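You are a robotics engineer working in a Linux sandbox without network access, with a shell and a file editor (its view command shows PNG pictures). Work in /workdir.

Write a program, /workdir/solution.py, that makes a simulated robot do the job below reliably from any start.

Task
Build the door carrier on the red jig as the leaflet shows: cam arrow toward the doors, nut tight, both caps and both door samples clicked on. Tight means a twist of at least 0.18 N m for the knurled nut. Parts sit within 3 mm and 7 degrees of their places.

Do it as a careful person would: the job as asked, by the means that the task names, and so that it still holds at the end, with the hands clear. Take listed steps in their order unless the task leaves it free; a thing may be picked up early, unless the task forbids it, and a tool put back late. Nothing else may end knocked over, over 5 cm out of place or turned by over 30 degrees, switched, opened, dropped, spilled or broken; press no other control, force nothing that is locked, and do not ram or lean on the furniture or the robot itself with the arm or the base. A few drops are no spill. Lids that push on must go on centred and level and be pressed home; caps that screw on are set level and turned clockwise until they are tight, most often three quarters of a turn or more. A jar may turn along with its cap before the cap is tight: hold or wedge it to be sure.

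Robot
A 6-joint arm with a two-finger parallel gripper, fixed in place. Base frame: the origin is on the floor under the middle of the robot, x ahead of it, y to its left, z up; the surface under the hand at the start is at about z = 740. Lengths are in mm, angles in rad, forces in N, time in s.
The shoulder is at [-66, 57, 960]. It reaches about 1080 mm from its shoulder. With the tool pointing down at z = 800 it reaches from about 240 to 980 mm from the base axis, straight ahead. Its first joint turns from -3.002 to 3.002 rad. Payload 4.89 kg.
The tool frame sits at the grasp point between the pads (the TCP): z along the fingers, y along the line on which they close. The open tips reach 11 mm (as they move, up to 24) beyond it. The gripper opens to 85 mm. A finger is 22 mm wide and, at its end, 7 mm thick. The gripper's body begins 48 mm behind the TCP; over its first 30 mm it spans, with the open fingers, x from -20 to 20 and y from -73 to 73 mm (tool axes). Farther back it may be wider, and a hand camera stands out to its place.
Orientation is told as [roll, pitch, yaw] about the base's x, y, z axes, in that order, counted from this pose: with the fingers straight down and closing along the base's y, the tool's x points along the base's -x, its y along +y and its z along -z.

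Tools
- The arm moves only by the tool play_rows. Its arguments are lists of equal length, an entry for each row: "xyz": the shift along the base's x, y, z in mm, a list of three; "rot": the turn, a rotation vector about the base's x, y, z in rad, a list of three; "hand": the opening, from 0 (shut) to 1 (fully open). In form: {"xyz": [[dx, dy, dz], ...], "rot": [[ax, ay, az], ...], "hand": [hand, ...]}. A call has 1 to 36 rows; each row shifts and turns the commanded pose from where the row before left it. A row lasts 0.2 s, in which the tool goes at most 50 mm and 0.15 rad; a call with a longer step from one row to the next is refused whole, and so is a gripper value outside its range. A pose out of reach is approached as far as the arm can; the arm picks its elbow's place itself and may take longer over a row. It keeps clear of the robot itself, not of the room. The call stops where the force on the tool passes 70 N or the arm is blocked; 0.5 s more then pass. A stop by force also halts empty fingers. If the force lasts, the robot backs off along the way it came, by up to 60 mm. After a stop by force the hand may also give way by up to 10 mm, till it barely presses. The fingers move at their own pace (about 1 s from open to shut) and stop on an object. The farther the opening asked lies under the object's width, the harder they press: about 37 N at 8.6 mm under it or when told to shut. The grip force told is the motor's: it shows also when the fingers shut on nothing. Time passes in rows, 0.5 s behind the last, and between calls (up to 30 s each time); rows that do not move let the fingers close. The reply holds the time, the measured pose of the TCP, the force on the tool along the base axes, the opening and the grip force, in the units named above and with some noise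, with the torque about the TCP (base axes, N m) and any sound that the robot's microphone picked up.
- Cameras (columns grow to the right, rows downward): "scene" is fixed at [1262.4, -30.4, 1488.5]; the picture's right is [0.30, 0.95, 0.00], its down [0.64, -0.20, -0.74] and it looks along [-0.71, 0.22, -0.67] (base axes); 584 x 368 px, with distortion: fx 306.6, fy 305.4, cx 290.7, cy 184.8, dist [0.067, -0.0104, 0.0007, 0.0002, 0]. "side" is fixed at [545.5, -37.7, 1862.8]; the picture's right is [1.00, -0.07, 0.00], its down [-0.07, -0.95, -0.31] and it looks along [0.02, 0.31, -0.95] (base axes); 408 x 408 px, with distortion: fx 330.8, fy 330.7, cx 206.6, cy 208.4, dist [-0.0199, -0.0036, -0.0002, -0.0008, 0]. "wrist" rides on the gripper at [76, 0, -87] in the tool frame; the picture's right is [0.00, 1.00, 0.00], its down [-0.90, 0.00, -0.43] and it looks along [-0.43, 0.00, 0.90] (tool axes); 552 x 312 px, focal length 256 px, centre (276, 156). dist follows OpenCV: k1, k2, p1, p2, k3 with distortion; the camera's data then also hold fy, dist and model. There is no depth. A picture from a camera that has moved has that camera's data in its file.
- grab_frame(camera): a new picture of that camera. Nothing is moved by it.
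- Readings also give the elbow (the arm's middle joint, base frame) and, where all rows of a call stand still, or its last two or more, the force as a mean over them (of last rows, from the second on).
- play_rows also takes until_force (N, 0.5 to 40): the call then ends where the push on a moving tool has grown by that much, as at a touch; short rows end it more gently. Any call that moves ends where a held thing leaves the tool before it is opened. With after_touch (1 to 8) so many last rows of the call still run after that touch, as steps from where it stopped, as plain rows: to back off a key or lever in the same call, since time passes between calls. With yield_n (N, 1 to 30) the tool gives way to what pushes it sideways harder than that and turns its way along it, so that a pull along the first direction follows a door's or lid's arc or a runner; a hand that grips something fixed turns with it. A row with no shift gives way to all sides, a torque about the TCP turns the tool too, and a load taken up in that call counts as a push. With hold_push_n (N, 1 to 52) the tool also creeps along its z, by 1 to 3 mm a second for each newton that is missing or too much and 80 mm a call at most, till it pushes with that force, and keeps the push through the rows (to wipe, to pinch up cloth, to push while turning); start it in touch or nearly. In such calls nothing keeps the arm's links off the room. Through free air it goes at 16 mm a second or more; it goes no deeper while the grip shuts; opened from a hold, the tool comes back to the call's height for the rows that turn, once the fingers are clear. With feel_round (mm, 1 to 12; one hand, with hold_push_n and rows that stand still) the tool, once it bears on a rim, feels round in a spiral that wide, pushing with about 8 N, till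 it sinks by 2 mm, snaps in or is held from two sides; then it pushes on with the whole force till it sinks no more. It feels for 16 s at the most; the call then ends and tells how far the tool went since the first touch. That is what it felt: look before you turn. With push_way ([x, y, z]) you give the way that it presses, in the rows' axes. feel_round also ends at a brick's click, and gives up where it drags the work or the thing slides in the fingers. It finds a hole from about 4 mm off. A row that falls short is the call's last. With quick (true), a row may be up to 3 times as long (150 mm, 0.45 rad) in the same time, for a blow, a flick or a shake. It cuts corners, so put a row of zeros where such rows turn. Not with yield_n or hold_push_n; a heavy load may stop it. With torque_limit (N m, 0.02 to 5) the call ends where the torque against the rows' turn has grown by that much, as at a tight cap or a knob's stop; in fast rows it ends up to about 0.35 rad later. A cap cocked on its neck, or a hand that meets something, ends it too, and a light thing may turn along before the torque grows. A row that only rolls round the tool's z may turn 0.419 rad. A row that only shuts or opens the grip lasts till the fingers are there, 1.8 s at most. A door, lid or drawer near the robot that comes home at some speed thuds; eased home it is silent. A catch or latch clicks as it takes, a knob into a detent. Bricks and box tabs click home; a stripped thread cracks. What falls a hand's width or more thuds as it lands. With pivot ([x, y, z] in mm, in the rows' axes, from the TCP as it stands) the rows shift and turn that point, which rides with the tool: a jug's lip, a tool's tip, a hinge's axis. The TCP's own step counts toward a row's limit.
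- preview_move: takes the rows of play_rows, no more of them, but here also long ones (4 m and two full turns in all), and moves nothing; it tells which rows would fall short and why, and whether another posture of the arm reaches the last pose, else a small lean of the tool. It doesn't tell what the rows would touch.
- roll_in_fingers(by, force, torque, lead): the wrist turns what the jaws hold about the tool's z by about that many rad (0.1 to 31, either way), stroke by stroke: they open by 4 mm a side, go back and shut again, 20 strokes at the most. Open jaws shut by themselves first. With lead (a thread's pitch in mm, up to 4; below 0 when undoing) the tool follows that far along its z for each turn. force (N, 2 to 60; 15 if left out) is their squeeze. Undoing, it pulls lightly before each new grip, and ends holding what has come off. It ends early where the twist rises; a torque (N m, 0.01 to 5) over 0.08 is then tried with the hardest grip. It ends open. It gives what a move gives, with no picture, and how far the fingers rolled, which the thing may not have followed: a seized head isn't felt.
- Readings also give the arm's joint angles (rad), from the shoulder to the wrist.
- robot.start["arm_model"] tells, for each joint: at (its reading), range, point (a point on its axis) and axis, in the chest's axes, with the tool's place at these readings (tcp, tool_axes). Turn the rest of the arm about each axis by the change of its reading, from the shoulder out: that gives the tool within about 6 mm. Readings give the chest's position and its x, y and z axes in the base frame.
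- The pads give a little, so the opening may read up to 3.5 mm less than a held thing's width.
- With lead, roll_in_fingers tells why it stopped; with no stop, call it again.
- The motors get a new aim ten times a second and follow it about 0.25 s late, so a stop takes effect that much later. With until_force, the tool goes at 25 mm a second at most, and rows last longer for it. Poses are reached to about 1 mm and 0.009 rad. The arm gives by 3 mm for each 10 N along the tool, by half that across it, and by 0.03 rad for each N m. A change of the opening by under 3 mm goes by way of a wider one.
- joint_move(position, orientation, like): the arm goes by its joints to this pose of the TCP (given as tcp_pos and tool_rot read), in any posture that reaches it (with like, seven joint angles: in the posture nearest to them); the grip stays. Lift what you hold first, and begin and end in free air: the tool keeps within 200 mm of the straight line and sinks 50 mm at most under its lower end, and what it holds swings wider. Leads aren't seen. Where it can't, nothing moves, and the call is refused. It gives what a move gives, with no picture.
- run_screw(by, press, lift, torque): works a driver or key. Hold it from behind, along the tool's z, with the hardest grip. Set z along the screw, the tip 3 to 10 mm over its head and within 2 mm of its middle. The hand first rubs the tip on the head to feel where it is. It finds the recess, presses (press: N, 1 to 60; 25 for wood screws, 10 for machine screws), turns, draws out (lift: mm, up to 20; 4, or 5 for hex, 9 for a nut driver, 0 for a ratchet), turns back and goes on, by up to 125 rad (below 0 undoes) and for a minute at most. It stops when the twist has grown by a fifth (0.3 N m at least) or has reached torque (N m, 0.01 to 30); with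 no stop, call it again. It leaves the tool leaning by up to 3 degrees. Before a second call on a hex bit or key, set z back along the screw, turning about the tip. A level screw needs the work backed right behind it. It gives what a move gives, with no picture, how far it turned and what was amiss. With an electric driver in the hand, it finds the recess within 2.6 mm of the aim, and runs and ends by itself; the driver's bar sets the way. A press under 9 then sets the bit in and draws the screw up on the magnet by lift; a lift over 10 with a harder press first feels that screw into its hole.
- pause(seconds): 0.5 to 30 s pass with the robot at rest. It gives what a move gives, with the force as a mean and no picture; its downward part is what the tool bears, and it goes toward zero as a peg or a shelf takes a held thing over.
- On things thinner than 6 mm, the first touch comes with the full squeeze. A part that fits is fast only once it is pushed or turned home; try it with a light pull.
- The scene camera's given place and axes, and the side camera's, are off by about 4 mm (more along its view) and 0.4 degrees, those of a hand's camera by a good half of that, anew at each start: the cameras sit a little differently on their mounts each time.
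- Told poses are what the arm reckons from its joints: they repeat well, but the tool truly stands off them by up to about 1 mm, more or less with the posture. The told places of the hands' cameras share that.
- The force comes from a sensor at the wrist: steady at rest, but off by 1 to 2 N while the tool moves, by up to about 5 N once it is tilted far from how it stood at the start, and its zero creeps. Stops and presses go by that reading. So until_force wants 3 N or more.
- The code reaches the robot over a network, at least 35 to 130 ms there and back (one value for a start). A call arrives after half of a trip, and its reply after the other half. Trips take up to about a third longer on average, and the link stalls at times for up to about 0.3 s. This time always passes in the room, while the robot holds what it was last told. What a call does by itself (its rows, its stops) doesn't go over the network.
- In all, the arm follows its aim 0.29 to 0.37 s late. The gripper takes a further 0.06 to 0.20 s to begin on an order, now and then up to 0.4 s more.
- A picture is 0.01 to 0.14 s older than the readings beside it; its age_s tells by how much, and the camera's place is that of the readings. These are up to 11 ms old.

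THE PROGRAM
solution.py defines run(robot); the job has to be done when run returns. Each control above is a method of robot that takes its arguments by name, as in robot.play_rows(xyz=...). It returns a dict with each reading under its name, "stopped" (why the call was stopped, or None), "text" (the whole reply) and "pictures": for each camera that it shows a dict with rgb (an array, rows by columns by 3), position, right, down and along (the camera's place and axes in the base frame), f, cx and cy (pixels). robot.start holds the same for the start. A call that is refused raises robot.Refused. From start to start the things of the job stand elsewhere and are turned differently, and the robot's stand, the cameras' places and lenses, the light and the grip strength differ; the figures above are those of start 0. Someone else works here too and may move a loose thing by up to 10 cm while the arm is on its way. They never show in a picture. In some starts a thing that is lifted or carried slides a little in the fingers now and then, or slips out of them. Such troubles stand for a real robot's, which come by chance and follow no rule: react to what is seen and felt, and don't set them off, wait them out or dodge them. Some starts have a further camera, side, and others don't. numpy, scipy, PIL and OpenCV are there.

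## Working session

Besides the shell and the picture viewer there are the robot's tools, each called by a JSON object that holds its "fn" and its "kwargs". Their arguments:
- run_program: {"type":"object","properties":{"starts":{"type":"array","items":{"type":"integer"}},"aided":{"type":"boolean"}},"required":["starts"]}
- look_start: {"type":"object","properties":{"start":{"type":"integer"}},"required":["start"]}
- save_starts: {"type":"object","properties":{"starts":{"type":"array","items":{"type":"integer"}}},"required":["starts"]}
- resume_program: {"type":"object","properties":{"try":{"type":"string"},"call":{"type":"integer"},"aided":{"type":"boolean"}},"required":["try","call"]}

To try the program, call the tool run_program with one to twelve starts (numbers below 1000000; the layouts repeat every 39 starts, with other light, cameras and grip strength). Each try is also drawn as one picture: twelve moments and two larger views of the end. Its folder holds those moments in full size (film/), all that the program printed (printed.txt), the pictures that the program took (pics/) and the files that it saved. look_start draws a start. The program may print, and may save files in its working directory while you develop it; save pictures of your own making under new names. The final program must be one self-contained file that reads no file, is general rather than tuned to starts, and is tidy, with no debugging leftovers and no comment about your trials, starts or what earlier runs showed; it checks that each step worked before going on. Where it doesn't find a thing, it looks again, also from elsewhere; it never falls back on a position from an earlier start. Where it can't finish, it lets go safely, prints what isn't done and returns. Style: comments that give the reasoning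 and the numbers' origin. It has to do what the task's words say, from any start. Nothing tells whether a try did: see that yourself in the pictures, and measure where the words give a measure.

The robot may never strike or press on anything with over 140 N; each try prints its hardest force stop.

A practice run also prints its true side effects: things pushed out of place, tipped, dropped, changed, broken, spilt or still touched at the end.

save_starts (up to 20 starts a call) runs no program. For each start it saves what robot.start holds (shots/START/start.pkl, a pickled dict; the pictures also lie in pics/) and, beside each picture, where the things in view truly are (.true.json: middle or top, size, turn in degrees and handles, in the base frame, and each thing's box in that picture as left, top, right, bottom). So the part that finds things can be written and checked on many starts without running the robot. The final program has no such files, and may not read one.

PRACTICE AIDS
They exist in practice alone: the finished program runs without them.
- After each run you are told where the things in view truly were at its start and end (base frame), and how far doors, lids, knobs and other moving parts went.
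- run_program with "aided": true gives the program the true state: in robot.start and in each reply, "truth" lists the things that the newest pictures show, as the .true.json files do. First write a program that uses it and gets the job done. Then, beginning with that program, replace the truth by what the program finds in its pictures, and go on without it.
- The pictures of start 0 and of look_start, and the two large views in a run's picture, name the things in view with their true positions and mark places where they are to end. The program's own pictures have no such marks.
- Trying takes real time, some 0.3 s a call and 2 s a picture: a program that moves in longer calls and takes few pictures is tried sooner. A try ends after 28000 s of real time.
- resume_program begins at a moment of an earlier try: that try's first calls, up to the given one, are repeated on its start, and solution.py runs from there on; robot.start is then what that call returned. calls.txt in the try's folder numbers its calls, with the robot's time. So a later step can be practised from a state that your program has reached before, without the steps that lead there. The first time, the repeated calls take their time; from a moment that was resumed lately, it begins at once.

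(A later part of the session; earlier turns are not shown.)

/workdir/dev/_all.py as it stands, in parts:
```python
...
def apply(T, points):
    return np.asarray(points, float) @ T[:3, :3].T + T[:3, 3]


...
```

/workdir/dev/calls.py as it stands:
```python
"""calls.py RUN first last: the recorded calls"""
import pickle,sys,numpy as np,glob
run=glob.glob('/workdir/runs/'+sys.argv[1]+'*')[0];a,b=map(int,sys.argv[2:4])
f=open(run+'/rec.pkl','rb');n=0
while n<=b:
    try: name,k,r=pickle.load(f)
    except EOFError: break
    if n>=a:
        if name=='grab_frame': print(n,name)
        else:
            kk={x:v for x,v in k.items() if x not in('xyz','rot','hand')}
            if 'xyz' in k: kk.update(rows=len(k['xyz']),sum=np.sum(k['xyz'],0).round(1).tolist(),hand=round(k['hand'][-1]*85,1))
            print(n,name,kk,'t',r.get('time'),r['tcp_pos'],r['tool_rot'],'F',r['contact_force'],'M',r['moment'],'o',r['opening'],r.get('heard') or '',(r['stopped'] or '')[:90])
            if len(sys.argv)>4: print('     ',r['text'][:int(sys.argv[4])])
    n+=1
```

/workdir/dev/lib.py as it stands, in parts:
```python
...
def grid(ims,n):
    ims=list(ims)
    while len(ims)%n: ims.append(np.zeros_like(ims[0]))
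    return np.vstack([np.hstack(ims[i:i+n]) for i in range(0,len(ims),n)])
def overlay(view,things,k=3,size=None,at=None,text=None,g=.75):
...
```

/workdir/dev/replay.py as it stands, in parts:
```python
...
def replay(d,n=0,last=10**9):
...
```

```bash
cd /workdir; sed -n '/===== left damper/,/===== cam/p' runs/018_start8/log.txt | cut -c1-200; grep -n "INSERTED\|PUSH\|>>\|!" runs/018_start4/log.txt | cut -c1-170;  grep -n "INSERTED\|>>\|!" runs/018_start6/log.txt | cut -c1-170 | head -20
```

```text
105 265/49 ===== left damper
105 265/49 PICK damper cost 0.95 lean [0.0 0.0] w 14.00 [0.0 0.0 33.9] open 27.00 to seat
108 271/49   refit pick damper 0.57 101 [0.8 0.1 -0.1 0.0 0.0 0.5] truth[-0.1 0.5 0.2] t0
112 279/49   refit pick damper 0.55 65 [-0.0 -0.2 0.1 -0.0 -0.4 0.1] truth[0.0 -0.1 1.0] t0
113 283/49   held 14.00 [0.0 -0.2 -1.0 0.0 -0.3 0.0]
116 291/50   refit check_grip damper 0.47 62 [0.1 -0.3 -0.0 -0.0 -0.0 -0.0] truth[1.2 -1.0 0.6] t0
116 291/50   refit <genexpr> damper 0.56 63 [1.1 -1.4 0.6 -1.8 -1.7 -0.1] truth[0.4 -0.3 0.2] t0
116 291/50   refit <genexpr> damper 0.63 64 [1.6 -2.4 3.1 -1.9 -1.6 -0.2] truth[-0.2 0.7 -2.3] t0
116 291/50   refit check_seat jig 0.75 410 [0.2 -0.6 0.1 0.0 -0.0 0.1] truth[0.5 1.4 -0.4] t0
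120 297/50   touch insert [0.0 -0.0 -16.0] True [0.7 0.0 1.4]
122 314/50    ! play_rows None stopped in row 2: it sank and bears again, or is held from two sides; the commanded pose is now the measured o
122 320/50 INSERTED left damper False short 3.54 off [0.1 1.3 3.5]  F [1.7 0.0 1.9]
126 326/50   refit check_grip damper 0.62 63 [-0.2 0.4 0.2 0.0 0.0 0.1] truth[-0.8 1.2 -1.8] t2
126 326/50   refit <genexpr> damper 0.60 64 [-0.7 0.8 -0.7 0.4 0.3 0.1] truth[-0.3 0.8 -1.0] t2
126 326/50   refit <genexpr> damper 0.63 64 [-1.0 1.2 -1.4 0.5 0.4 0.1] truth[-0.1 0.5 -0.3] t2
126 326/50   refit check_seat jig 0.71 400 [0.1 0.1 0.2 -0.0 0.0 -0.0] truth[0.4 1.3 -0.6] t0
128 331/50   touch insert [0.0 -0.0 -16.0] True [0.6 -0.5 1.3]
130 365/50 INSERTED left damper False short 3.46 off [0.2 -1.4 3.5]  F [-4.3 -5.7 8.0]
134 372/50   refit check_grip damper 0.67 64 [-0.3 0.1 0.1 0.0 0.0 -0.0] truth[-1.1 1.1 -1.8] t2
134 372/50   refit <genexpr> damper 0.68 63 [-0.4 0.2 -0.0 0.1 0.2 -0.1] truth[-1.0 0.9 -1.6] t2
134 372/50   refit <genexpr> damper 0.69 63 [-0.5 0.3 -0.2 0.1 0.1 -0.0] truth[-0.9 0.9 -1.5] t2
134 372/51   refit check_seat jig 0.68 392 [-0.4 -0.2 -0.0 0.0 0.0 0.1] truth[0.8 1.6 -0.6] t0
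135 374/51 INSERTED left damper False short 12.67 off [0.1 -2.2 12.7]  F [0.4 0.0 1.5]
136 375/51 >> left damper: the damper does not go in
136 375/51 STOCK
139 379/51   large jig 1 [586.8 459.1 740.0] -44.93
139 379/51   refit refind jig 0.74 515 [-0.2 -0.0 0.0 0.0 -0.0 0.0] truth[0.9 1.6 -0.6] t0
139 379/52   refit refind jig 0.75 517 [-0.0 -0.0 0.0 0.0 0.0 -0.0] truth[0.9 1.6 -0.2] t0
139 379/52 LAY damper
142 391/52   touch lay_down [-0.0 -0.0 -17.0] True [0.1 -0.2 1.4]
146 396/53   locate damper 1 0.73 0.69 lead 1.08 level True tilt 0.00 [80.0 698.4 740.0] truth[-0.0 0.1 0.1] t0
148 400/55   locate damper 2 0.62 0.79 lead 1.01 level True tilt 180.00 [79.9 698.4 757.8] truth[0.1 0.1 0.1] t0
150 405/58   locate damper 3 0.60 0.82 lead 1.47 level True tilt 0.00 [79.8 698.3 740.0] truth[0.2 0.2 0.1] t0
150 405/58 PICK damper cost 1.05 lean [0.0 0.0] w 14.00 [0.0 0.0 33.9] open 27.00 to seat
153 415/58   refit pick damper 0.73 101 [0.1 0.3 -0.0 0.0 0.0 -0.1] truth[0.1 -0.1 0.1] t0
156 422/58   refit pick damper 0.75 62 [0.4 0.2 -0.0 0.3 -0.0 -0.2] truth[0.3 -0.2 1.1] t0
157 426/58   held 14.00 [-0.5 -0.2 -0.7 -0.3 -0.3 0.2]
160 434/59   refit check_grip damper 0.53 63 [-0.1 -0.4 -0.0 -0.1 -0.0 -0.0] truth[0.3 -0.3 -1.1] t1
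160 434/59   refit <genexpr> damper 0.69 63 [0.7 -1.0 0.5 -2.0 -1.8 -0.2] truth[-0.3 0.0 -1.4] t1
160 434/59   refit <genexpr> damper 0.70 62 [0.3 -0.8 -0.1 -1.8 -1.7 -0.4] truth[0.1 -0.1 -0.8] t1
160 434/59   refit check_seat jig 0.73 400 [0.1 0.3 0.2 0.0 0.0 -0.0] truth[0.8 1.3 -0.5] t0
164 440/59   touch insert [0.0 0.0 -16.0] True [-0.3 -0.2 1.6]
164 440/59 INSERTED left damper True short 1.52 off [0.0 -0.1 1.5]  F [-0.3 -0.2 1.6]
167 443/59   refit seated damper 0.64 86 [-0.5 -0.1 0.2 -0.0 -0.1 -0.9] truth[0.9 0.0 -0.3] t0
167 443/59 >> left damper: on
167 443/59 ===== cam
52:68 200/55 INSERTED right arm True short -0.02 off [-0.1 0.1 -0.0]  F [-1.0 -0.8 3.1]
54:71 203/55 >> right arm: on
65:85 233/56 INSERTED left arm True short 0.44 off [0.3 -0.0 0.4]  F [-0.8 0.3 -1.5]
67:88 236/57 >> left arm: on
78:103 268/58 INSERTED right damper True short 0.42 off [-0.4 0.4 0.4]  F [-0.7 -0.6 0.9]
80:106 270/58 >> right damper: on
90:121 301/59 INSERTED left damper True short 0.22 off [-0.2 -0.3 0.2]  F [-0.5 -0.4 5.1]
92:124 304/59 >> left damper: on
103:139 338/60    ! play_rows None stopped in row 2: it sank and bears again, or is held from two sides; the commanded pose is now the measured o
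104:139 344/60 INSERTED cam True short 0.42 off [-0.4 -1.8 0.4]  F [-0.1 0.6 0.7]
106:142 347/60 >> cam: on
117:155 375/62 INSERTED nut True short 9.49 off [-0.9 0.0 9.5]  F [-0.9 -0.6 1.2]
119:164 515/63    ! roll_in_fingers None the twist at the wrist rose to the torque asked for
121:167 585/63 >> nut: on
133:180 617/64 INSERTED right bush True short 0.44 off [-0.2 0.4 0.4]  F [-1.5 -0.4 1.3]
135:183 620/64 >> right bush: on
147:200 655/65 INSERTED left bush True short 0.61 off [0.4 0.1 0.6]  F [-1.2 0.0 2.0]
149:203 658/65 >> left bush: on
161:217 690/67 INSERTED right holder True short -0.04 off [0.5 0.2 -0.0]  F [-1.1 -0.9 1.8]
163:220 693/67 >> right holder: on
175:237 731/68 INSERTED left holder True short 0.44 off [-0.4 -0.4 0.4]  F [-0.3 0.4 1.0]
177:240 734/68 >> left holder: on
189:257 764/70    ! play_rows snap stopped in row 2: it sank and bears again, or is held from two sides; the commanded pose is now the measured o
190:257 768/70 INSERTED right cap True short -2.98 off [1.9 0.9 -3.0] snap F [-1.5 -0.6 2.7]
192:260 771/70 >> right cap: on
203:273 799/71    ! play_rows snap stopped in row 9: the force on the tool changed by as much as was asked; the commanded pose now lies on the ro
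205:273 802/71 INSERTED left cap True short -0.28 off [0.2 -0.3 -0.3] snap F [-1.2 -0.8 0.9]
207:276 805/71 >> left cap: on
218:290 832/72    ! play_rows snap stopped in row 18: the force on the tool changed by as much as was asked; the commanded pose now lies on the r
220:290 837/72 INSERTED right door True short -0.26 off [1.3 0.3 0.9] snap F [-0.7 0.1 0.1]
222:293 839/73 >> right door: on
224:293 839/73 PUSH [-11.0 10.3 0.0] 0.06
238:315 888/75    ! play_rows snap 
239:315 893/75 INSERTED left door True short -2.37 off [0.5 2.4 1.0] snap F [4.0 1.6 0.9]
241:318 896/75 >> left door: on
242:318 896/75 >> The door carrier is built.
51:64 174/51 INSERTED right arm True short -1.41 off [0.3 0.3 -1.4]  F [0.8 -0.1 2.3]
53:67 176/52 >> right arm: on
64:82 212/59 INSERTED left arm True short -0.41 off [-0.3 -0.1 -0.4]  F [1.0 -0.2 -1.5]
66:85 215/59 >> left arm: on
77:101 247/60    ! play_rows None stopped in row 2: it sank and bears again, or is held from two sides; the commanded pose is now the measured o
78:102 271/60 INSERTED right damper True short 2.68 off [0.8 0.9 2.7]  F [-18.8 -9.5 11.2]
80:105 275/60 >> right damper: on
90:118 304/61 INSERTED left damper False short 10.50 off [-1.5 -5.4 10.5]  F [-0.6 0.3 1.2]
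95:124 314/61 INSERTED left damper True short -0.79 off [0.8 -0.2 -0.8]  F [-3.0 0.4 3.9]
97:127 318/61 >> left damper: on
107:141 350/64 INSERTED cam True short 0.19 off [-0.0 0.4 0.2]  F [-0.9 -0.7 5.5]
109:144 353/64 >> cam: on
120:158 385/65 INSERTED nut True short 9.43 off [0.2 0.1 9.4]  F [-0.2 -1.0 0.9]
121:161 517/65    ! roll_in_fingers None the twist at the wrist rose to the torque asked for
122:163 556/65 >> nut: the nut did not run down tight
142:194 619/76 >> nut: no grip takes the nut to its seat
144:195 622/76 >> nut: no grip takes the nut to its seat
146:195 622/77 >> nut: no grip takes the nut to its seat
148:195 622/77 >> nut: no grip takes the nut to its seat
150:195 622/77 >> nut: no grip takes the nut to its seat
```

```bash
cd /workdir; python dev/calls.py 018_start6 90 124 | cut -c1-260; sed -n '/===== right damper/,/===== cam/p' runs/018_start6/log.txt | cut -c1-160
```

```text
90 play_rows {'until_force': 7, 'rows': 23, 'sum': [0.0, -0.4, -44.7], 'hand': 27.0} t 227.8 [525.3, 90.7, 774.8] [0.0, 0.002, -0.44] F [0.2, -0.3, 0.3] M [0.03, 0.03, 0.02] o 27.2  
91 play_rows {'rows': 1, 'sum': [0.0, 0.0, 0.0], 'hand': 2.0} t 229.3 [525.2, 90.8, 774.9] [0.0, 0.002, -0.44] F [0.3, -0.3, 0.3] M [0.04, 0.05, 0.02] o 14.0  
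92 grab_frame
93 play_rows {'until_force': 14, 'rows': 13, 'sum': [0.0, 0.0, 25.0], 'hand': 2.0} t 232.8 [524.8, 90.8, 799.3] [0.0, 0.002, -0.44] F [0.2, -0.7, 0.0] M [0.1, 0.02, -0.01] o 14.0  
94 play_rows {'rows': 23, 'sum': [115.8, 378.0, 147.0], 'hand': 2.0} t 238.6 [641.6, 468.8, 946.7] [-0.005, 0.004, 2.356] F [0.1, -0.6, -0.2] M [0.09, 0.0, 0.0] o 14.0  
95 play_rows {'until_force': 10, 'rows': 9, 'sum': [0.0, 0.0, -40.0], 'hand': 2.0} t 241.1 [641.2, 468.7, 907.2] [-0.005, 0.004, 2.356] F [0.3, -0.7, -0.6] M [0.12, 0.04, 0.0] o 14.0  
96 grab_frame
97 play_rows {'until_force': 7, 'rows': 4, 'sum': [-0.0, -0.7, -19.7], 'hand': 2.0} t 242.9 [641.5, 468.2, 888.0] [0.002, -0.063, 2.356] F [-0.3, -1.0, 0.8] M [0.14, -0.06, -0.01] o 14.0  
98 play_rows {'rows': 1, 'sum': [1.0, -1.0, -1.0], 'hand': 2.0} t 243.9 [642.6, 466.5, 886.6] [0.002, -0.063, 2.356] F [0.2, -0.5, 0.8] M [0.06, 0.02, -0.01] o 14.0  
99 play_rows {'rows': 1, 'sum': [0.0, 1.0, 0.0], 'hand': 2.0} t 244.8 [642.4, 467.6, 886.5] [0.002, -0.063, 2.356] F [-0.3, -0.8, 0.1] M [0.12, -0.05, 0.0] o 14.0  
100 play_rows {'until_force': 7, 'rows': 9, 'sum': [0.0, 0.0, -16.0], 'hand': 2.0} t 247.2 [642.8, 466.8, 877.7] [0.0, -0.054, 2.356] F [1.0, -2.5, 1.3] M [0.03, 0.02, 0.01] o 14.0  stopped in row 9: the force on the tool changed by as much as was asked; the c
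101 play_rows {'hold_push_n': 10, 'feel_round': 3, 'push_way': [0.0007634600800531508, 0.0009927736481834051, -0.9999992157642873], 'rows': 2, 'sum': [0.0, 0.0, 0.0], 'hand': 2.0} t 254.1 [644.2, 467.2, 877.6] [0.014, -0.061, 2.355] F [-0.5, -1.1, 0.8] M [0.11
102 play_rows {'hold_push_n': 10, 'feel_round': 5, 'push_way': [0.0007634600800531508, 0.0009927736481834051, -0.9999992157642873], 'rows': 2, 'sum': [0.0, 0.0, 0.0], 'hand': 2.0} t 271.4 [643.5, 467.4, 876.2] [-0.009, -0.03, 2.339] F [-18.8, -9.5, 11.2] M [-0
103 play_rows {'rows': 1, 'sum': [0.0, 0.0, 0.0], 'hand': 22.0} t 273.4 [643.5, 467.4, 876.5] [-0.007, -0.031, 2.346] F [-0.3, 0.0, 0.4] M [0.01, -0.05, -0.01] o 22.0  
104 play_rows {'rows': 4, 'sum': [-0.0, -0.0, 45.0], 'hand': 22.0} t 274.9 [648.0, 469.0, 917.1] [-0.026, -0.026, 2.329] F [-0.1, -0.8, -0.6] M [0.12, -0.02, -0.01] o 22.0  
105 grab_frame
106 play_rows {'rows': 17, 'sum': [-524.9, 201.3, -62.3], 'hand': 27.0} t 279.7 [123.3, 671.1, 854.9] [-0.021, 0.003, 1.934] F [0.0, -0.4, -0.2] M [0.06, -0.02, -0.02] o 26.7  
107 play_rows {'until_force': 10, 'rows': 9, 'sum': [0.0, 0.0, -40.0], 'hand': 27.0} t 282.2 [123.3, 671.5, 815.3] [-0.021, 0.005, 1.932] F [-0.2, -0.6, 0.6] M [0.1, -0.04, 0.01] o 26.7  
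108 grab_frame
109 play_rows {'rows': 1, 'sum': [-6.0, -2.0, 4.0], 'hand': 27.0} t 283.3 [117.0, 668.5, 819.3] [-0.003, 0.0, 1.941] F [0.3, 0.1, 0.1] M [0.0, 0.06, 0.0] o 26.7  
110 play_rows {'rows': 1, 'sum': [0.0, 1.0, 0.0], 'hand': 27.0} t 284.2 [117.4, 669.6, 819.3] [-0.003, 0.0, 1.941] F [-0.5, -0.5, -0.4] M [0.08, -0.08, -0.02] o 26.7  
111 play_rows {'until_force': 7, 'rows': 23, 'sum': [-0.2, -0.3, -45.4], 'hand': 27.0} t 289.6 [116.9, 670.2, 773.3] [-0.003, 0.0, 1.941] F [-0.4, -0.3, -0.4] M [0.06, -0.05, 0.0] o 26.7  
112 play_rows {'rows': 1, 'sum': [0.0, 0.0, 0.0], 'hand': 2.0} t 290.9 [116.9, 670.2, 773.3] [-0.003, 0.0, 1.941] F [-0.1, -0.6, -0.2] M [0.1, -0.02, -0.01] o 14.0  
113 grab_frame
114 play_rows {'until_force': 14, 'rows': 13, 'sum': [0.0, 0.0, 25.0], 'hand': 2.0} t 294.4 [117.1, 670.0, 797.5] [-0.003, 0.0, 1.941] F [-0.6, -0.4, -0.4] M [0.05, -0.11, -0.01] o 14.0  
115 play_rows {'rows': 22, 'sum': [482.5, -151.8, 142.1], 'hand': 2.0} t 299.9 [600.1, 517.9, 940.2] [-0.024, -0.005, 2.346] F [-0.3, -0.5, -0.2] M [0.07, -0.06, 0.0] o 14.0  
116 play_rows {'until_force': 10, 'rows': 9, 'sum': [0.0, 0.0, -40.0], 'hand': 2.0} t 302.4 [600.0, 517.7, 900.9] [-0.023, -0.005, 2.346] F [0.2, -0.2, 0.0] M [0.04, 0.03, -0.01] o 14.0  
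117 grab_frame
118 play_rows {'until_force': 7, 'rows': 4, 'sum': [-0.3, -0.3, -19.1], 'hand': 2.0} t 304.5 [599.4, 518.0, 883.0] [-0.026, -0.037, 2.354] F [-0.6, 0.3, 1.2] M [-0.04, -0.06, -0.02] o 14.0  stopped in row 4: the force on the tool changed by as much as was aske
119 play_rows {'until_force': 12, 'rows': 3, 'sum': [-4.8, -2.7, 6.5], 'hand': 2.0} t 305.8 [595.3, 515.9, 890.0] [0.0, -0.04, 2.362] F [0.0, 0.6, 0.3] M [-0.07, -0.01, -0.01] o 14.0  
120 play_rows {'rows': 5, 'sum': [0.0, 0.0, 54.0], 'hand': 2.0} t 307.6 [594.7, 515.5, 943.6] [0.0, -0.042, 2.36] F [0.0, -0.2, -0.1] M [0.05, 0.0, 0.0] o 14.0  
121 play_rows {'until_force': 10, 'rows': 9, 'sum': [0.0, 0.0, -40.0], 'hand': 2.0} t 310.2 [595.3, 515.6, 904.4] [0.0, -0.042, 2.36] F [-0.1, -0.3, 0.0] M [0.05, -0.02, -0.01] o 14.0  
122 grab_frame
123 play_rows {'until_force': 7, 'rows': 4, 'sum': [-0.4, 0.6, -16.1], 'hand': 2.0} t 312.0 [594.1, 515.9, 887.9] [-0.003, 0.021, 2.36] F [-0.2, -0.2, 0.2] M [0.04, -0.02, 0.0] o 14.0  
124 play_rows {'until_force': 7, 'rows': 9, 'sum': [0.0, 0.0, -16.0], 'hand': 2.0} t 314.5 [593.8, 516.6, 873.6] [-0.003, 0.017, 2.36] F [-3.0, 0.4, 3.9] M [0.06, 0.15, -0.02] o 14.0  
85 215/59 ===== right damper
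85 215/59 PICK damper cost 0.94 lean [0.0 0.1] w 14.00 [0.0 0.0 33.9] open 27.00 to seat
88 221/59   refit pick damper 0.65 116 [0.2 -0.4 0.0 0.0 0.0 0.2] truth[-0.7 0.2 0.1] t0
92 229/59   refit pick damper 0.59 81 [0.0 0.2 0.0 -0.0 -0.1 -0.5] truth[0.0 -0.5 1.0] t0
93 233/60   held 14.00 [-0.7 0.2 0.9 -0.0 -0.2 0.3]
96 241/60   refit check_grip damper 0.51 80 [0.2 0.1 -0.2 0.0 -0.0 0.0] truth[0.5 -0.5 -1.1] t0
96 241/60   refit <genexpr> damper 0.55 82 [-0.5 0.6 -1.3 -1.3 -1.3 -0.1] truth[1.4 -1.2 -0.2] t0
96 241/60   refit <genexpr> damper 0.61 83 [1.5 -0.7 1.5 -2.6 -2.9 0.3] truth[-0.4 -0.2 -3.2] t0
96 241/60   refit check_seat jig 0.66 404 [-0.3 0.2 -0.2 0.0 -0.0 -0.1] truth[1.2 0.2 -0.4] t0
100 247/60   touch insert [0.0 0.0 -16.0] True [1.0 -2.5 1.3]
101 247/60    ! play_rows None stopped in row 2: it sank and bears again, or is held from two sides; the commanded pose is now the measured o
102 271/60 INSERTED right damper True short 2.68 off [0.8 0.9 2.7]  F [-18.8 -9.5 11.2]
105 275/60   refit seated damper 0.67 87 [0.2 0.0 -0.0 -0.0 -0.1 0.1] truth[0.7 -0.9 -0.1] t0
105 275/60 >> right damper: on
105 275/60 ===== left damper
105 275/60 PICK damper cost 0.92 lean [0.0 0.1] w 14.00 [0.0 0.0 33.9] open 27.00 to seat
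108 282/61   refit pick damper 0.70 101 [-1.4 0.7 -0.1 0.0 0.0 -0.2] truth[1.1 -1.4 0.2] t0
113 291/61   refit pick damper 0.70 63 [-0.3 0.3 -0.0 -0.4 -0.2 -0.4] truth[1.4 -1.8 1.2] t0
114 294/61   held 14.00 [0.5 0.3 -0.6 -0.2 0.4 0.4]
117 302/61   refit check_grip damper 0.56 63 [0.2 0.1 0.0 -0.0 -0.0 0.0] truth[0.9 -1.4 0.6] t1
117 302/61   refit <genexpr> damper 0.61 63 [0.8 -0.6 1.1 -1.2 -1.3 -0.0] truth[0.5 -0.9 -0.3] t1
117 302/61   refit <genexpr> damper 0.63 63 [0.9 -0.7 1.2 -1.4 -1.3 -0.0] truth[0.4 -0.9 -0.4] t1
117 302/61   refit check_seat jig 0.71 392 [-0.1 -0.2 0.1 0.0 0.0 0.1] truth[1.2 0.5 -0.4] t0
118 304/61 INSERTED left damper False short 10.50 off [-1.5 -5.4 10.5]  F [-0.6 0.3 1.2]
122 310/61   refit check_grip damper 0.65 62 [0.1 -0.0 -0.1 -0.0 -0.0 -0.0] truth[0.1 -0.9 -0.0] t2
122 310/61   refit <genexpr> damper 0.65 62 [-0.0 0.1 -0.3 0.1 0.1 -0.0] truth[0.1 -1.0 0.2] t2
122 310/61   refit <genexpr> damper 0.73 64 [-0.8 0.8 -1.9 2.6 2.4 -0.1] truth[0.6 -1.4 1.4] t2
122 310/61   refit check_seat jig 0.70 422 [0.3 -0.1 -0.0 -0.0 -0.0 0.0] truth[1.0 0.5 -0.4] t0
124 314/61 INSERTED left damper True short -0.79 off [0.8 -0.2 -0.8]  F [-3.0 0.4 3.9]
127 318/61   refit seated damper 0.66 86 [0.1 -0.2 0.0 -0.0 -0.1 -0.9] truth[0.4 -0.5 -0.2] t0
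127 318/61 >> left damper: on
127 318/61 ===== cam
```

```bash
cd /workdir; cat dev/lib.py dev/replay.py; for r in 018_start6:159:161 018_start8:202:204 018_start21:158:160 018_start4:156:164; do IFS=: read a b c <<<$r; python dev/calls.py $a $b $c 900 | grep -a "rolled\|strokes\|^[0-9]" | cut -c1-150 | tr '\n' ' ' | sed 's/strokes: [0-9]*/&\n/g'; done
```

```text
import glob,os,sys,types
def source():
    return ''.join(open(f).read() for f in sorted(glob.glob('/workdir/src/*.py')))
exec(compile(source(),'/workdir/dev/_all.py','exec'),globals())
open('/workdir/dev/_all.py','w').write(source())
np.set_printoptions(precision=2,suppress=True,linewidth=160)
def up(im,k): return cv2.resize(im,None,fx=k,fy=k,interpolation=cv2.INTER_CUBIC)
def gam(im,g=0.75): return (255*(im/255.)**g).astype(np.uint8)
def grid(ims,n):
    ims=list(ims)
    while len(ims)%n: ims.append(np.zeros_like(ims[0]))
    return np.vstack([np.hstack(ims[i:i+n]) for i in range(0,len(ims),n)])
def overlay(view,things,k=3,size=None,at=None,text=None,g=.75):
    im=up(gam(view.rgb[:,:,::-1],g),k).copy();cols=[(0,255,0),(255,0,255),(0,255,255),(255,255,0),(0,0,255)]
    for n,(sh,T) in enumerate(things):
        i=sh.visible(T,view.eye);p=apply(T,sh.points[i]);p=p[view.sees(p,[t for m,t in enumerate(things) if m!=n])]
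        for u,v in (view.project(p)+.5)*k-.5:
            cv2.circle(im,(int(round(u)),int(round(v))),1 if k>3.5 else 0,cols[n%5],-1)
            if k<=3.5: im[int(round(v)):int(round(v))+2,int(round(u)):int(round(u))+2]=cols[n%5]
    if size:
        sh,T=things[0] if things else (None,None)
        c=(view.project(apply(T,sh.middle) if at is None else np.array(at,float))+.5)*k
        im=cv2.getRectSubPix(im,size,(float(np.round(c[0]))+.5,float(np.round(c[1]))+.5))
    if text: cv2.putText(im,text,(3,15),0,.5,(0,255,255),1)
    return im
"""run the present source against a recording: replay.py RUN [checkpoint call] [last call]"""
import lib,hooks
from aid import *
class End(Exception): pass
class Replay:
    class Refused(Exception): pass
    def __init__(s,d,n=0,last=10**9): s.L=load(d);s.start=s.L[0][2];s.n=n;s.last=last
    def __getattr__(s,name):
        def f(**k):
            s.n+=1
            if s.n>=len(s.L) or s.n>s.last: raise End('end')
            if s.L[s.n][0]!=name: raise End('diverged at %d'%s.n)
            return s.L[s.n][2]
        return f
def replay(d,n=0,last=10**9):
    d=glob.glob('/workdir/runs/'+d+'*')[0];g=lib.__dict__
    if n: g['RESUME']=d+'/ck/%d.pkl'%n
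    hooks.install(g);hooks.Job=None
    import io;os.chdir('/tmp');r=Replay(d,n,last)
    _R=hooks.Rec.__init__
    def init(s,*a): _R(s,*a);s.n=n
    hooks.Rec.__init__=init
    try: g['run'](r,False)
    except End as e: print(e)
    return hooks.S.job
if __name__=='__main__': replay(sys.argv[1],*map(int,sys.argv[2:]))
159 roll_in_fingers {'by': 31, 'force': 15, 'torque': 0.25, 'lead': 1.5} t 451.7 [586.4, 459.6, 896.6] [0.009, -0.005, -2.056] F [-0.2, -0.4, 0.8] M [ fingers rolled: 18.151 strokes: 7
 160 roll_in_fingers {'by': 31, 'force': 15, 'torque': 0.25, 'lead': 1.5} t 516.9 [587.0, 459.9, 893.8] [-0.007, -0.011, -2.058] F [-1.3, -0.8, 1.0] M  fingers rolled: 15.708 strokes: 6
 161 roll_in_fingers {'by': 31, 'force': 15, 'torque': 0.25, 'lead': 1.5} t 553.4 [587.0, 459.9, 893.2] [0.004, 0.012, 1.021] F [-0.5, -0.3, 0.0] M [0. fingers rolled: 3.979 strokes: 4
 202 roll_in_fingers {'by': 31, 'force': 15, 'torque': 0.25, 'lead': 1.5} t 586.1 [586.2, 459.5, 896.7] [-0.002, 0.018, -2.032] F [0.2, -0.5, 0.6] M [0 fingers rolled: 18.151 strokes: 7
 203 roll_in_fingers {'by': 31, 'force': 15, 'torque': 0.25, 'lead': 1.5} t 651.1 [585.7, 459.1, 894.2] [0.014, 0.014, -2.038] F [0.8, -0.5, 0.7] M [0. fingers rolled: 15.708 strokes: 6
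 204 roll_in_fingers {'by': 31, 'force': 15, 'torque': 0.25, 'lead': 1.5} t 688.0 [586.2, 460.2, 893.6] [-0.009, -0.023, 0.965] F [0.6, -0.2, 0.4] M [0 fingers rolled: 3.997 strokes: 4
 158 roll_in_fingers {'by': 31, 'force': 15, 'torque': 0.25, 'lead': 1.5} t 421.7 [657.8, 388.9, 894.9] [-0.005, 0.007, -2.229] F [0.4, 1.7, 0.3] M [-0 fingers rolled: 18.326 strokes: 7
 159 roll_in_fingers {'by': 31, 'force': 15, 'torque': 0.25, 'lead': 1.5} t 486.2 [657.3, 388.9, 891.5] [0.014, 0.004, -2.229] F [0.2, 0.9, 0.6] M [-0. fingers rolled: 15.708 strokes: 6
 160 roll_in_fingers {'by': 31, 'force': 15, 'torque': 0.25, 'lead': 1.5} t 523.1 [657.7, 389.2, 890.3] [-0.007, 0.0, 0.663] F [-0.2, 1.7, 1.1] M [-0.2 fingers rolled: 3.962 strokes: 4
 156 play_rows {'rows': 1, 'sum': [0.0, 0.0, 0.0], 'hand': 41.0} t 375.6 [535.6, 433.4, 900.0] [0.005, 0.003, 0.422] F [-0.4, -0.5, 0.7] M [0.06, -0.07 157 play_rows {'rows': 4, 'sum': [-0.0, -0.0, 45.0], 'hand': 41.0} t 377.1 [535.4, 433.2, 944.7] [0.005, 0.002, 0.422] F [-0.7, -0.3, -0.1] M [0.03, - 158 play_rows {'rows': 4, 'sum': [3.8, 2.1, 25.1], 'hand': 41.0} t 378.7 [539.6, 434.8, 969.9] [0.0, -0.005, 0.422] F [-1.3, -0.2, 0.7] M [-0.01, -0.1 159 play_rows {'until_force': 10, 'rows': 9, 'sum': [0.0, 0.0, -40.0], 'hand': 41.0} t 381.2 [539.7, 434.9, 930.6] [0.0, -0.005, 0.422] F [-0.8, -0.5, 160 grab_frame 161 play_rows {'until_force': 7, 'rows': 16, 'sum': [0.0, 0.0, -30.0], 'hand': 41.0} t 385.3 [539.9, 434.8, 899.7] [0.0, -0.005, 0.422] F [-0.2, -0.5, 162 roll_in_fingers {'by': 31, 'force': 15, 'torque': 0.25, 'lead': 1.5} t 451.9 [539.1, 435.5, 895.8] [-0.008, 0.0, -2.022] F [-0.7, -0.7, 0.9] M [0. fingers rolled: 18.151 strokes: 7
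 163 roll_in_fingers {'by': 31, 'force': 15, 'torque': 0.25, 'lead': 1.5} t 515.4 [539.1, 435.5, 893.5] [-0.002, 0.009, -2.185] F [-0.6, -0.5, 0.9] M [ fingers rolled: 15.882 strokes: 6
 164 roll_in_fingers {'by': 31, 'force': 15, 'torque': 0.25, 'lead': 1.5} t 582.1 [538.6, 435.1, 893.2] [0.002, 0.0, -0.714] F [-0.3, -0.4, 1.5] M [0.0 fingers rolled: 10.751 strokes: 7
 
```

```bash
cd /workdir; cat > dev/see.py <<'E'
"""see.py RUN CKPT call,call,.. [k] [w h]: overlays of the refits made at these calls -> v/see.png"""
import sys,lib,hooks,replay,cv2,numpy as np
run,ck,calls=sys.argv[1],int(sys.argv[2]),list(map(int,sys.argv[3].split(',')))
k=float(sys.argv[4]) if len(sys.argv)>4 else 3;size=tuple(map(int,sys.argv[5:7])) or (460,400);ims=[]
f=lib.refit
def refit(W,t,v,s,**kw):
    r=f(W,t,v,s,**kw)
    if hooks.S.robot.n in calls:
        if not ims or ims[-1][0]!=hooks.S.robot.n: ims.append((hooks.S.robot.n,lib.overlay(v[-1],[],k,size,at=lib.apply(r.T,t.shape.middle),text=str(hooks.S.robot.n))))
        ims.append((hooks.S.robot.n,lib.overlay(v[-1],[(t.shape,r.T)],k,size,text='%d %s %.2f'%(hooks.S.robot.n,t.kind,r.score))))
    return r
lib.refit=refit
replay.replay(run,ck,max(calls))
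cv2.imwrite('/workdir/v/see.png',lib.grid([i for _,i in ims],max(1,1850//size[0])))
E
export OMP_NUM_THREADS=1 OPENBLAS_NUM_THREADS=1; cd dev; python see.py 018_start6 85 88,92,96 3
```

```text
85 215/1 ===== search for the parts
85 215/1 ===== right damper
85 215/1 PICK damper cost 0.94 lean [0.0 0.1] w 14.00 [0.0 0.0 33.9] open 27.00 to seat
88 221/2   refit pick damper 0.65 116 [0.2 -0.4 0.0 0.0 0.0 0.2] truth[-0.7 0.2 0.1] t0
92 229/2   refit pick damper 0.59 81 [0.0 0.2 0.0 -0.0 -0.1 -0.5] truth[0.0 -0.5 1.0] t0
93 233/2   held 14.00 [-0.7 0.2 0.9 -0.0 -0.2 0.3]
96 241/2   refit check_grip damper 0.51 80 [0.2 0.1 -0.2 0.0 -0.0 0.0] truth[0.5 -0.5 -1.1] t0
96 241/2   refit <genexpr> damper 0.55 82 [-0.5 0.6 -1.3 -1.3 -1.3 -0.1] truth[1.4 -1.2 -0.2] t0
96 241/2   refit <genexpr> damper 0.61 83 [1.5 -0.7 1.5 -2.6 -2.9 0.3] truth[-0.4 -0.2 -3.2] t0
96 241/2   refit check_seat jig 0.66 404 [-0.3 0.2 -0.2 0.0 -0.0 -0.1] truth[1.2 0.2 -0.4] t0
end
```

View /workdir/v/see.png

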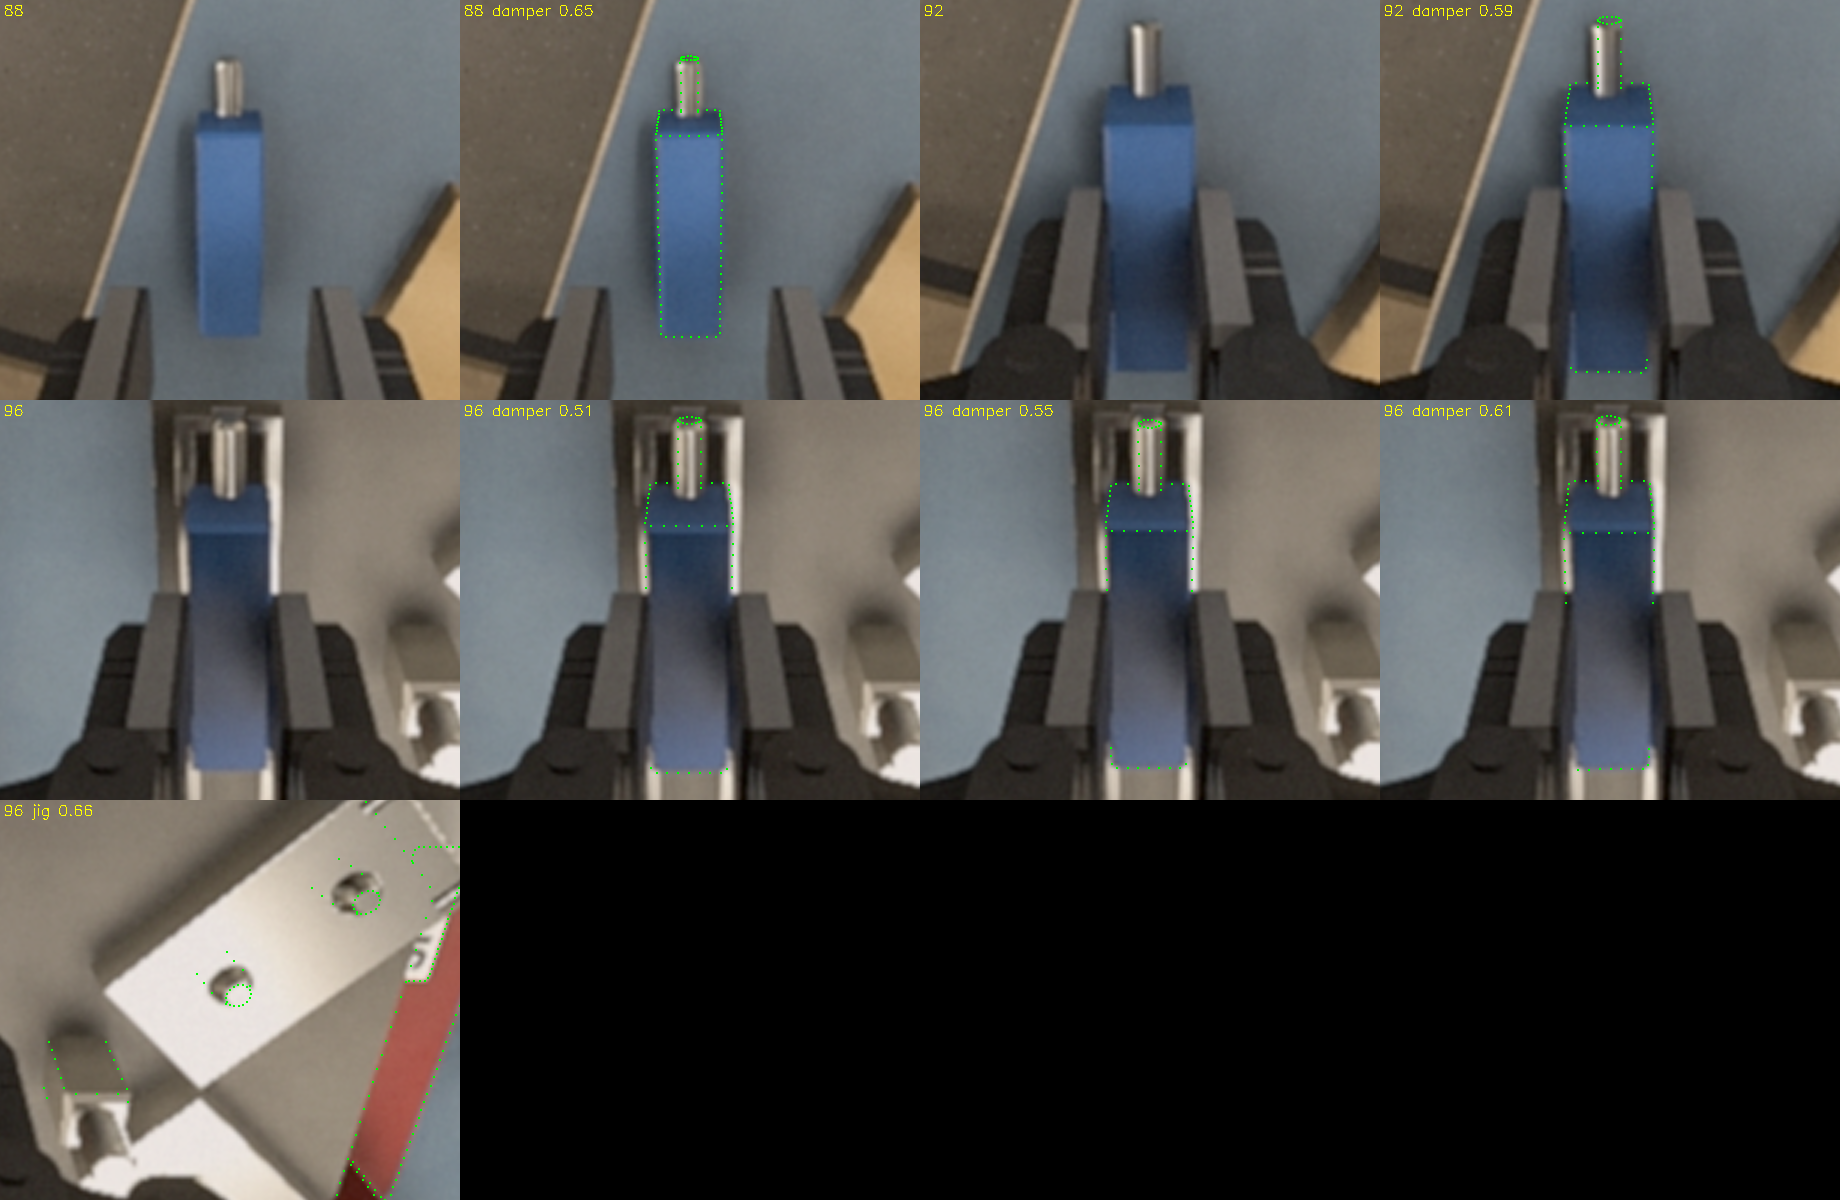

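```bash
cd /workdir/dev; export OMP_NUM_THREADS=1 OPENBLAS_NUM_THREADS=1; python see.py 018_start21 50 53,57,61 1.6 616 500 >/dev/null; python calls.py 018_start21 59 66 | cut -c1-250
```

```text
59 play_rows {'rows': 10, 'sum': [-61.4, 138.7, 111.6], 'hand': 24.0} t 154.7 [657.7, 260.0, 924.4] [-0.003, -0.002, 1.573] F [1.0, 0.1, -2.1] M [0.01, 0.13, 0.0] o 36.0  
60 play_rows {'until_force': 10, 'rows': 9, 'sum': [0.0, 0.0, -40.0], 'hand': 24.0} t 157.2 [658.3, 260.1, 884.5] [-0.003, -0.002, 1.571] F [0.6, 1.1, -1.6] M [-0.14, 0.09, 0.02] o 36.0  
61 grab_frame
62 play_rows {'until_force': 7, 'rows': 4, 'sum': [-0.1, 0.6, -18.0], 'hand': 24.0} t 159.0 [657.4, 260.6, 866.3] [-0.003, -0.002, 1.571] F [0.6, 0.9, -1.0] M [-0.1, 0.07, 0.03] o 36.0  
63 play_rows {'rows': 1, 'sum': [1.0, 0.0, -2.0], 'hand': 24.0} t 159.9 [658.9, 260.1, 864.6] [-0.003, -0.002, 1.571] F [0.4, 0.9, -1.4] M [-0.12, 0.05, 0.02] o 36.0  
64 play_rows {'until_force': 7, 'rows': 13, 'sum': [0.0, 0.0, -24.0], 'hand': 24.0} t 162.3 [658.5, 261.0, 853.3] [-0.002, -0.009, 1.571] F [-0.7, 1.4, -2.6] M [-0.12, 0.03, -0.02] o 36.0  stopped in row 9: the force on the tool changed by as much as
65 play_rows {'hold_push_n': 10, 'feel_round': 3, 'push_way': [0.0017442829735825488, 0.0016091502667107465, -0.9999971840521986], 'rows': 2, 'sum': [0.0, 0.0, 0.0], 'hand': 24.0} t 168.6 [658.3, 262.5, 843.5] [-0.002, 0.052, 1.576] F [0.5, 0.2, -1.5
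66 play_rows {'rows': 1, 'sum': [0.0, 0.0, 0.0], 'hand': 44.0} t 169.7 [658.4, 262.5, 843.7] [-0.002, 0.052, 1.576] F [0.6, 0.5, 0.7] M [-0.07, 0.08, 0.01] o 44.5  
```

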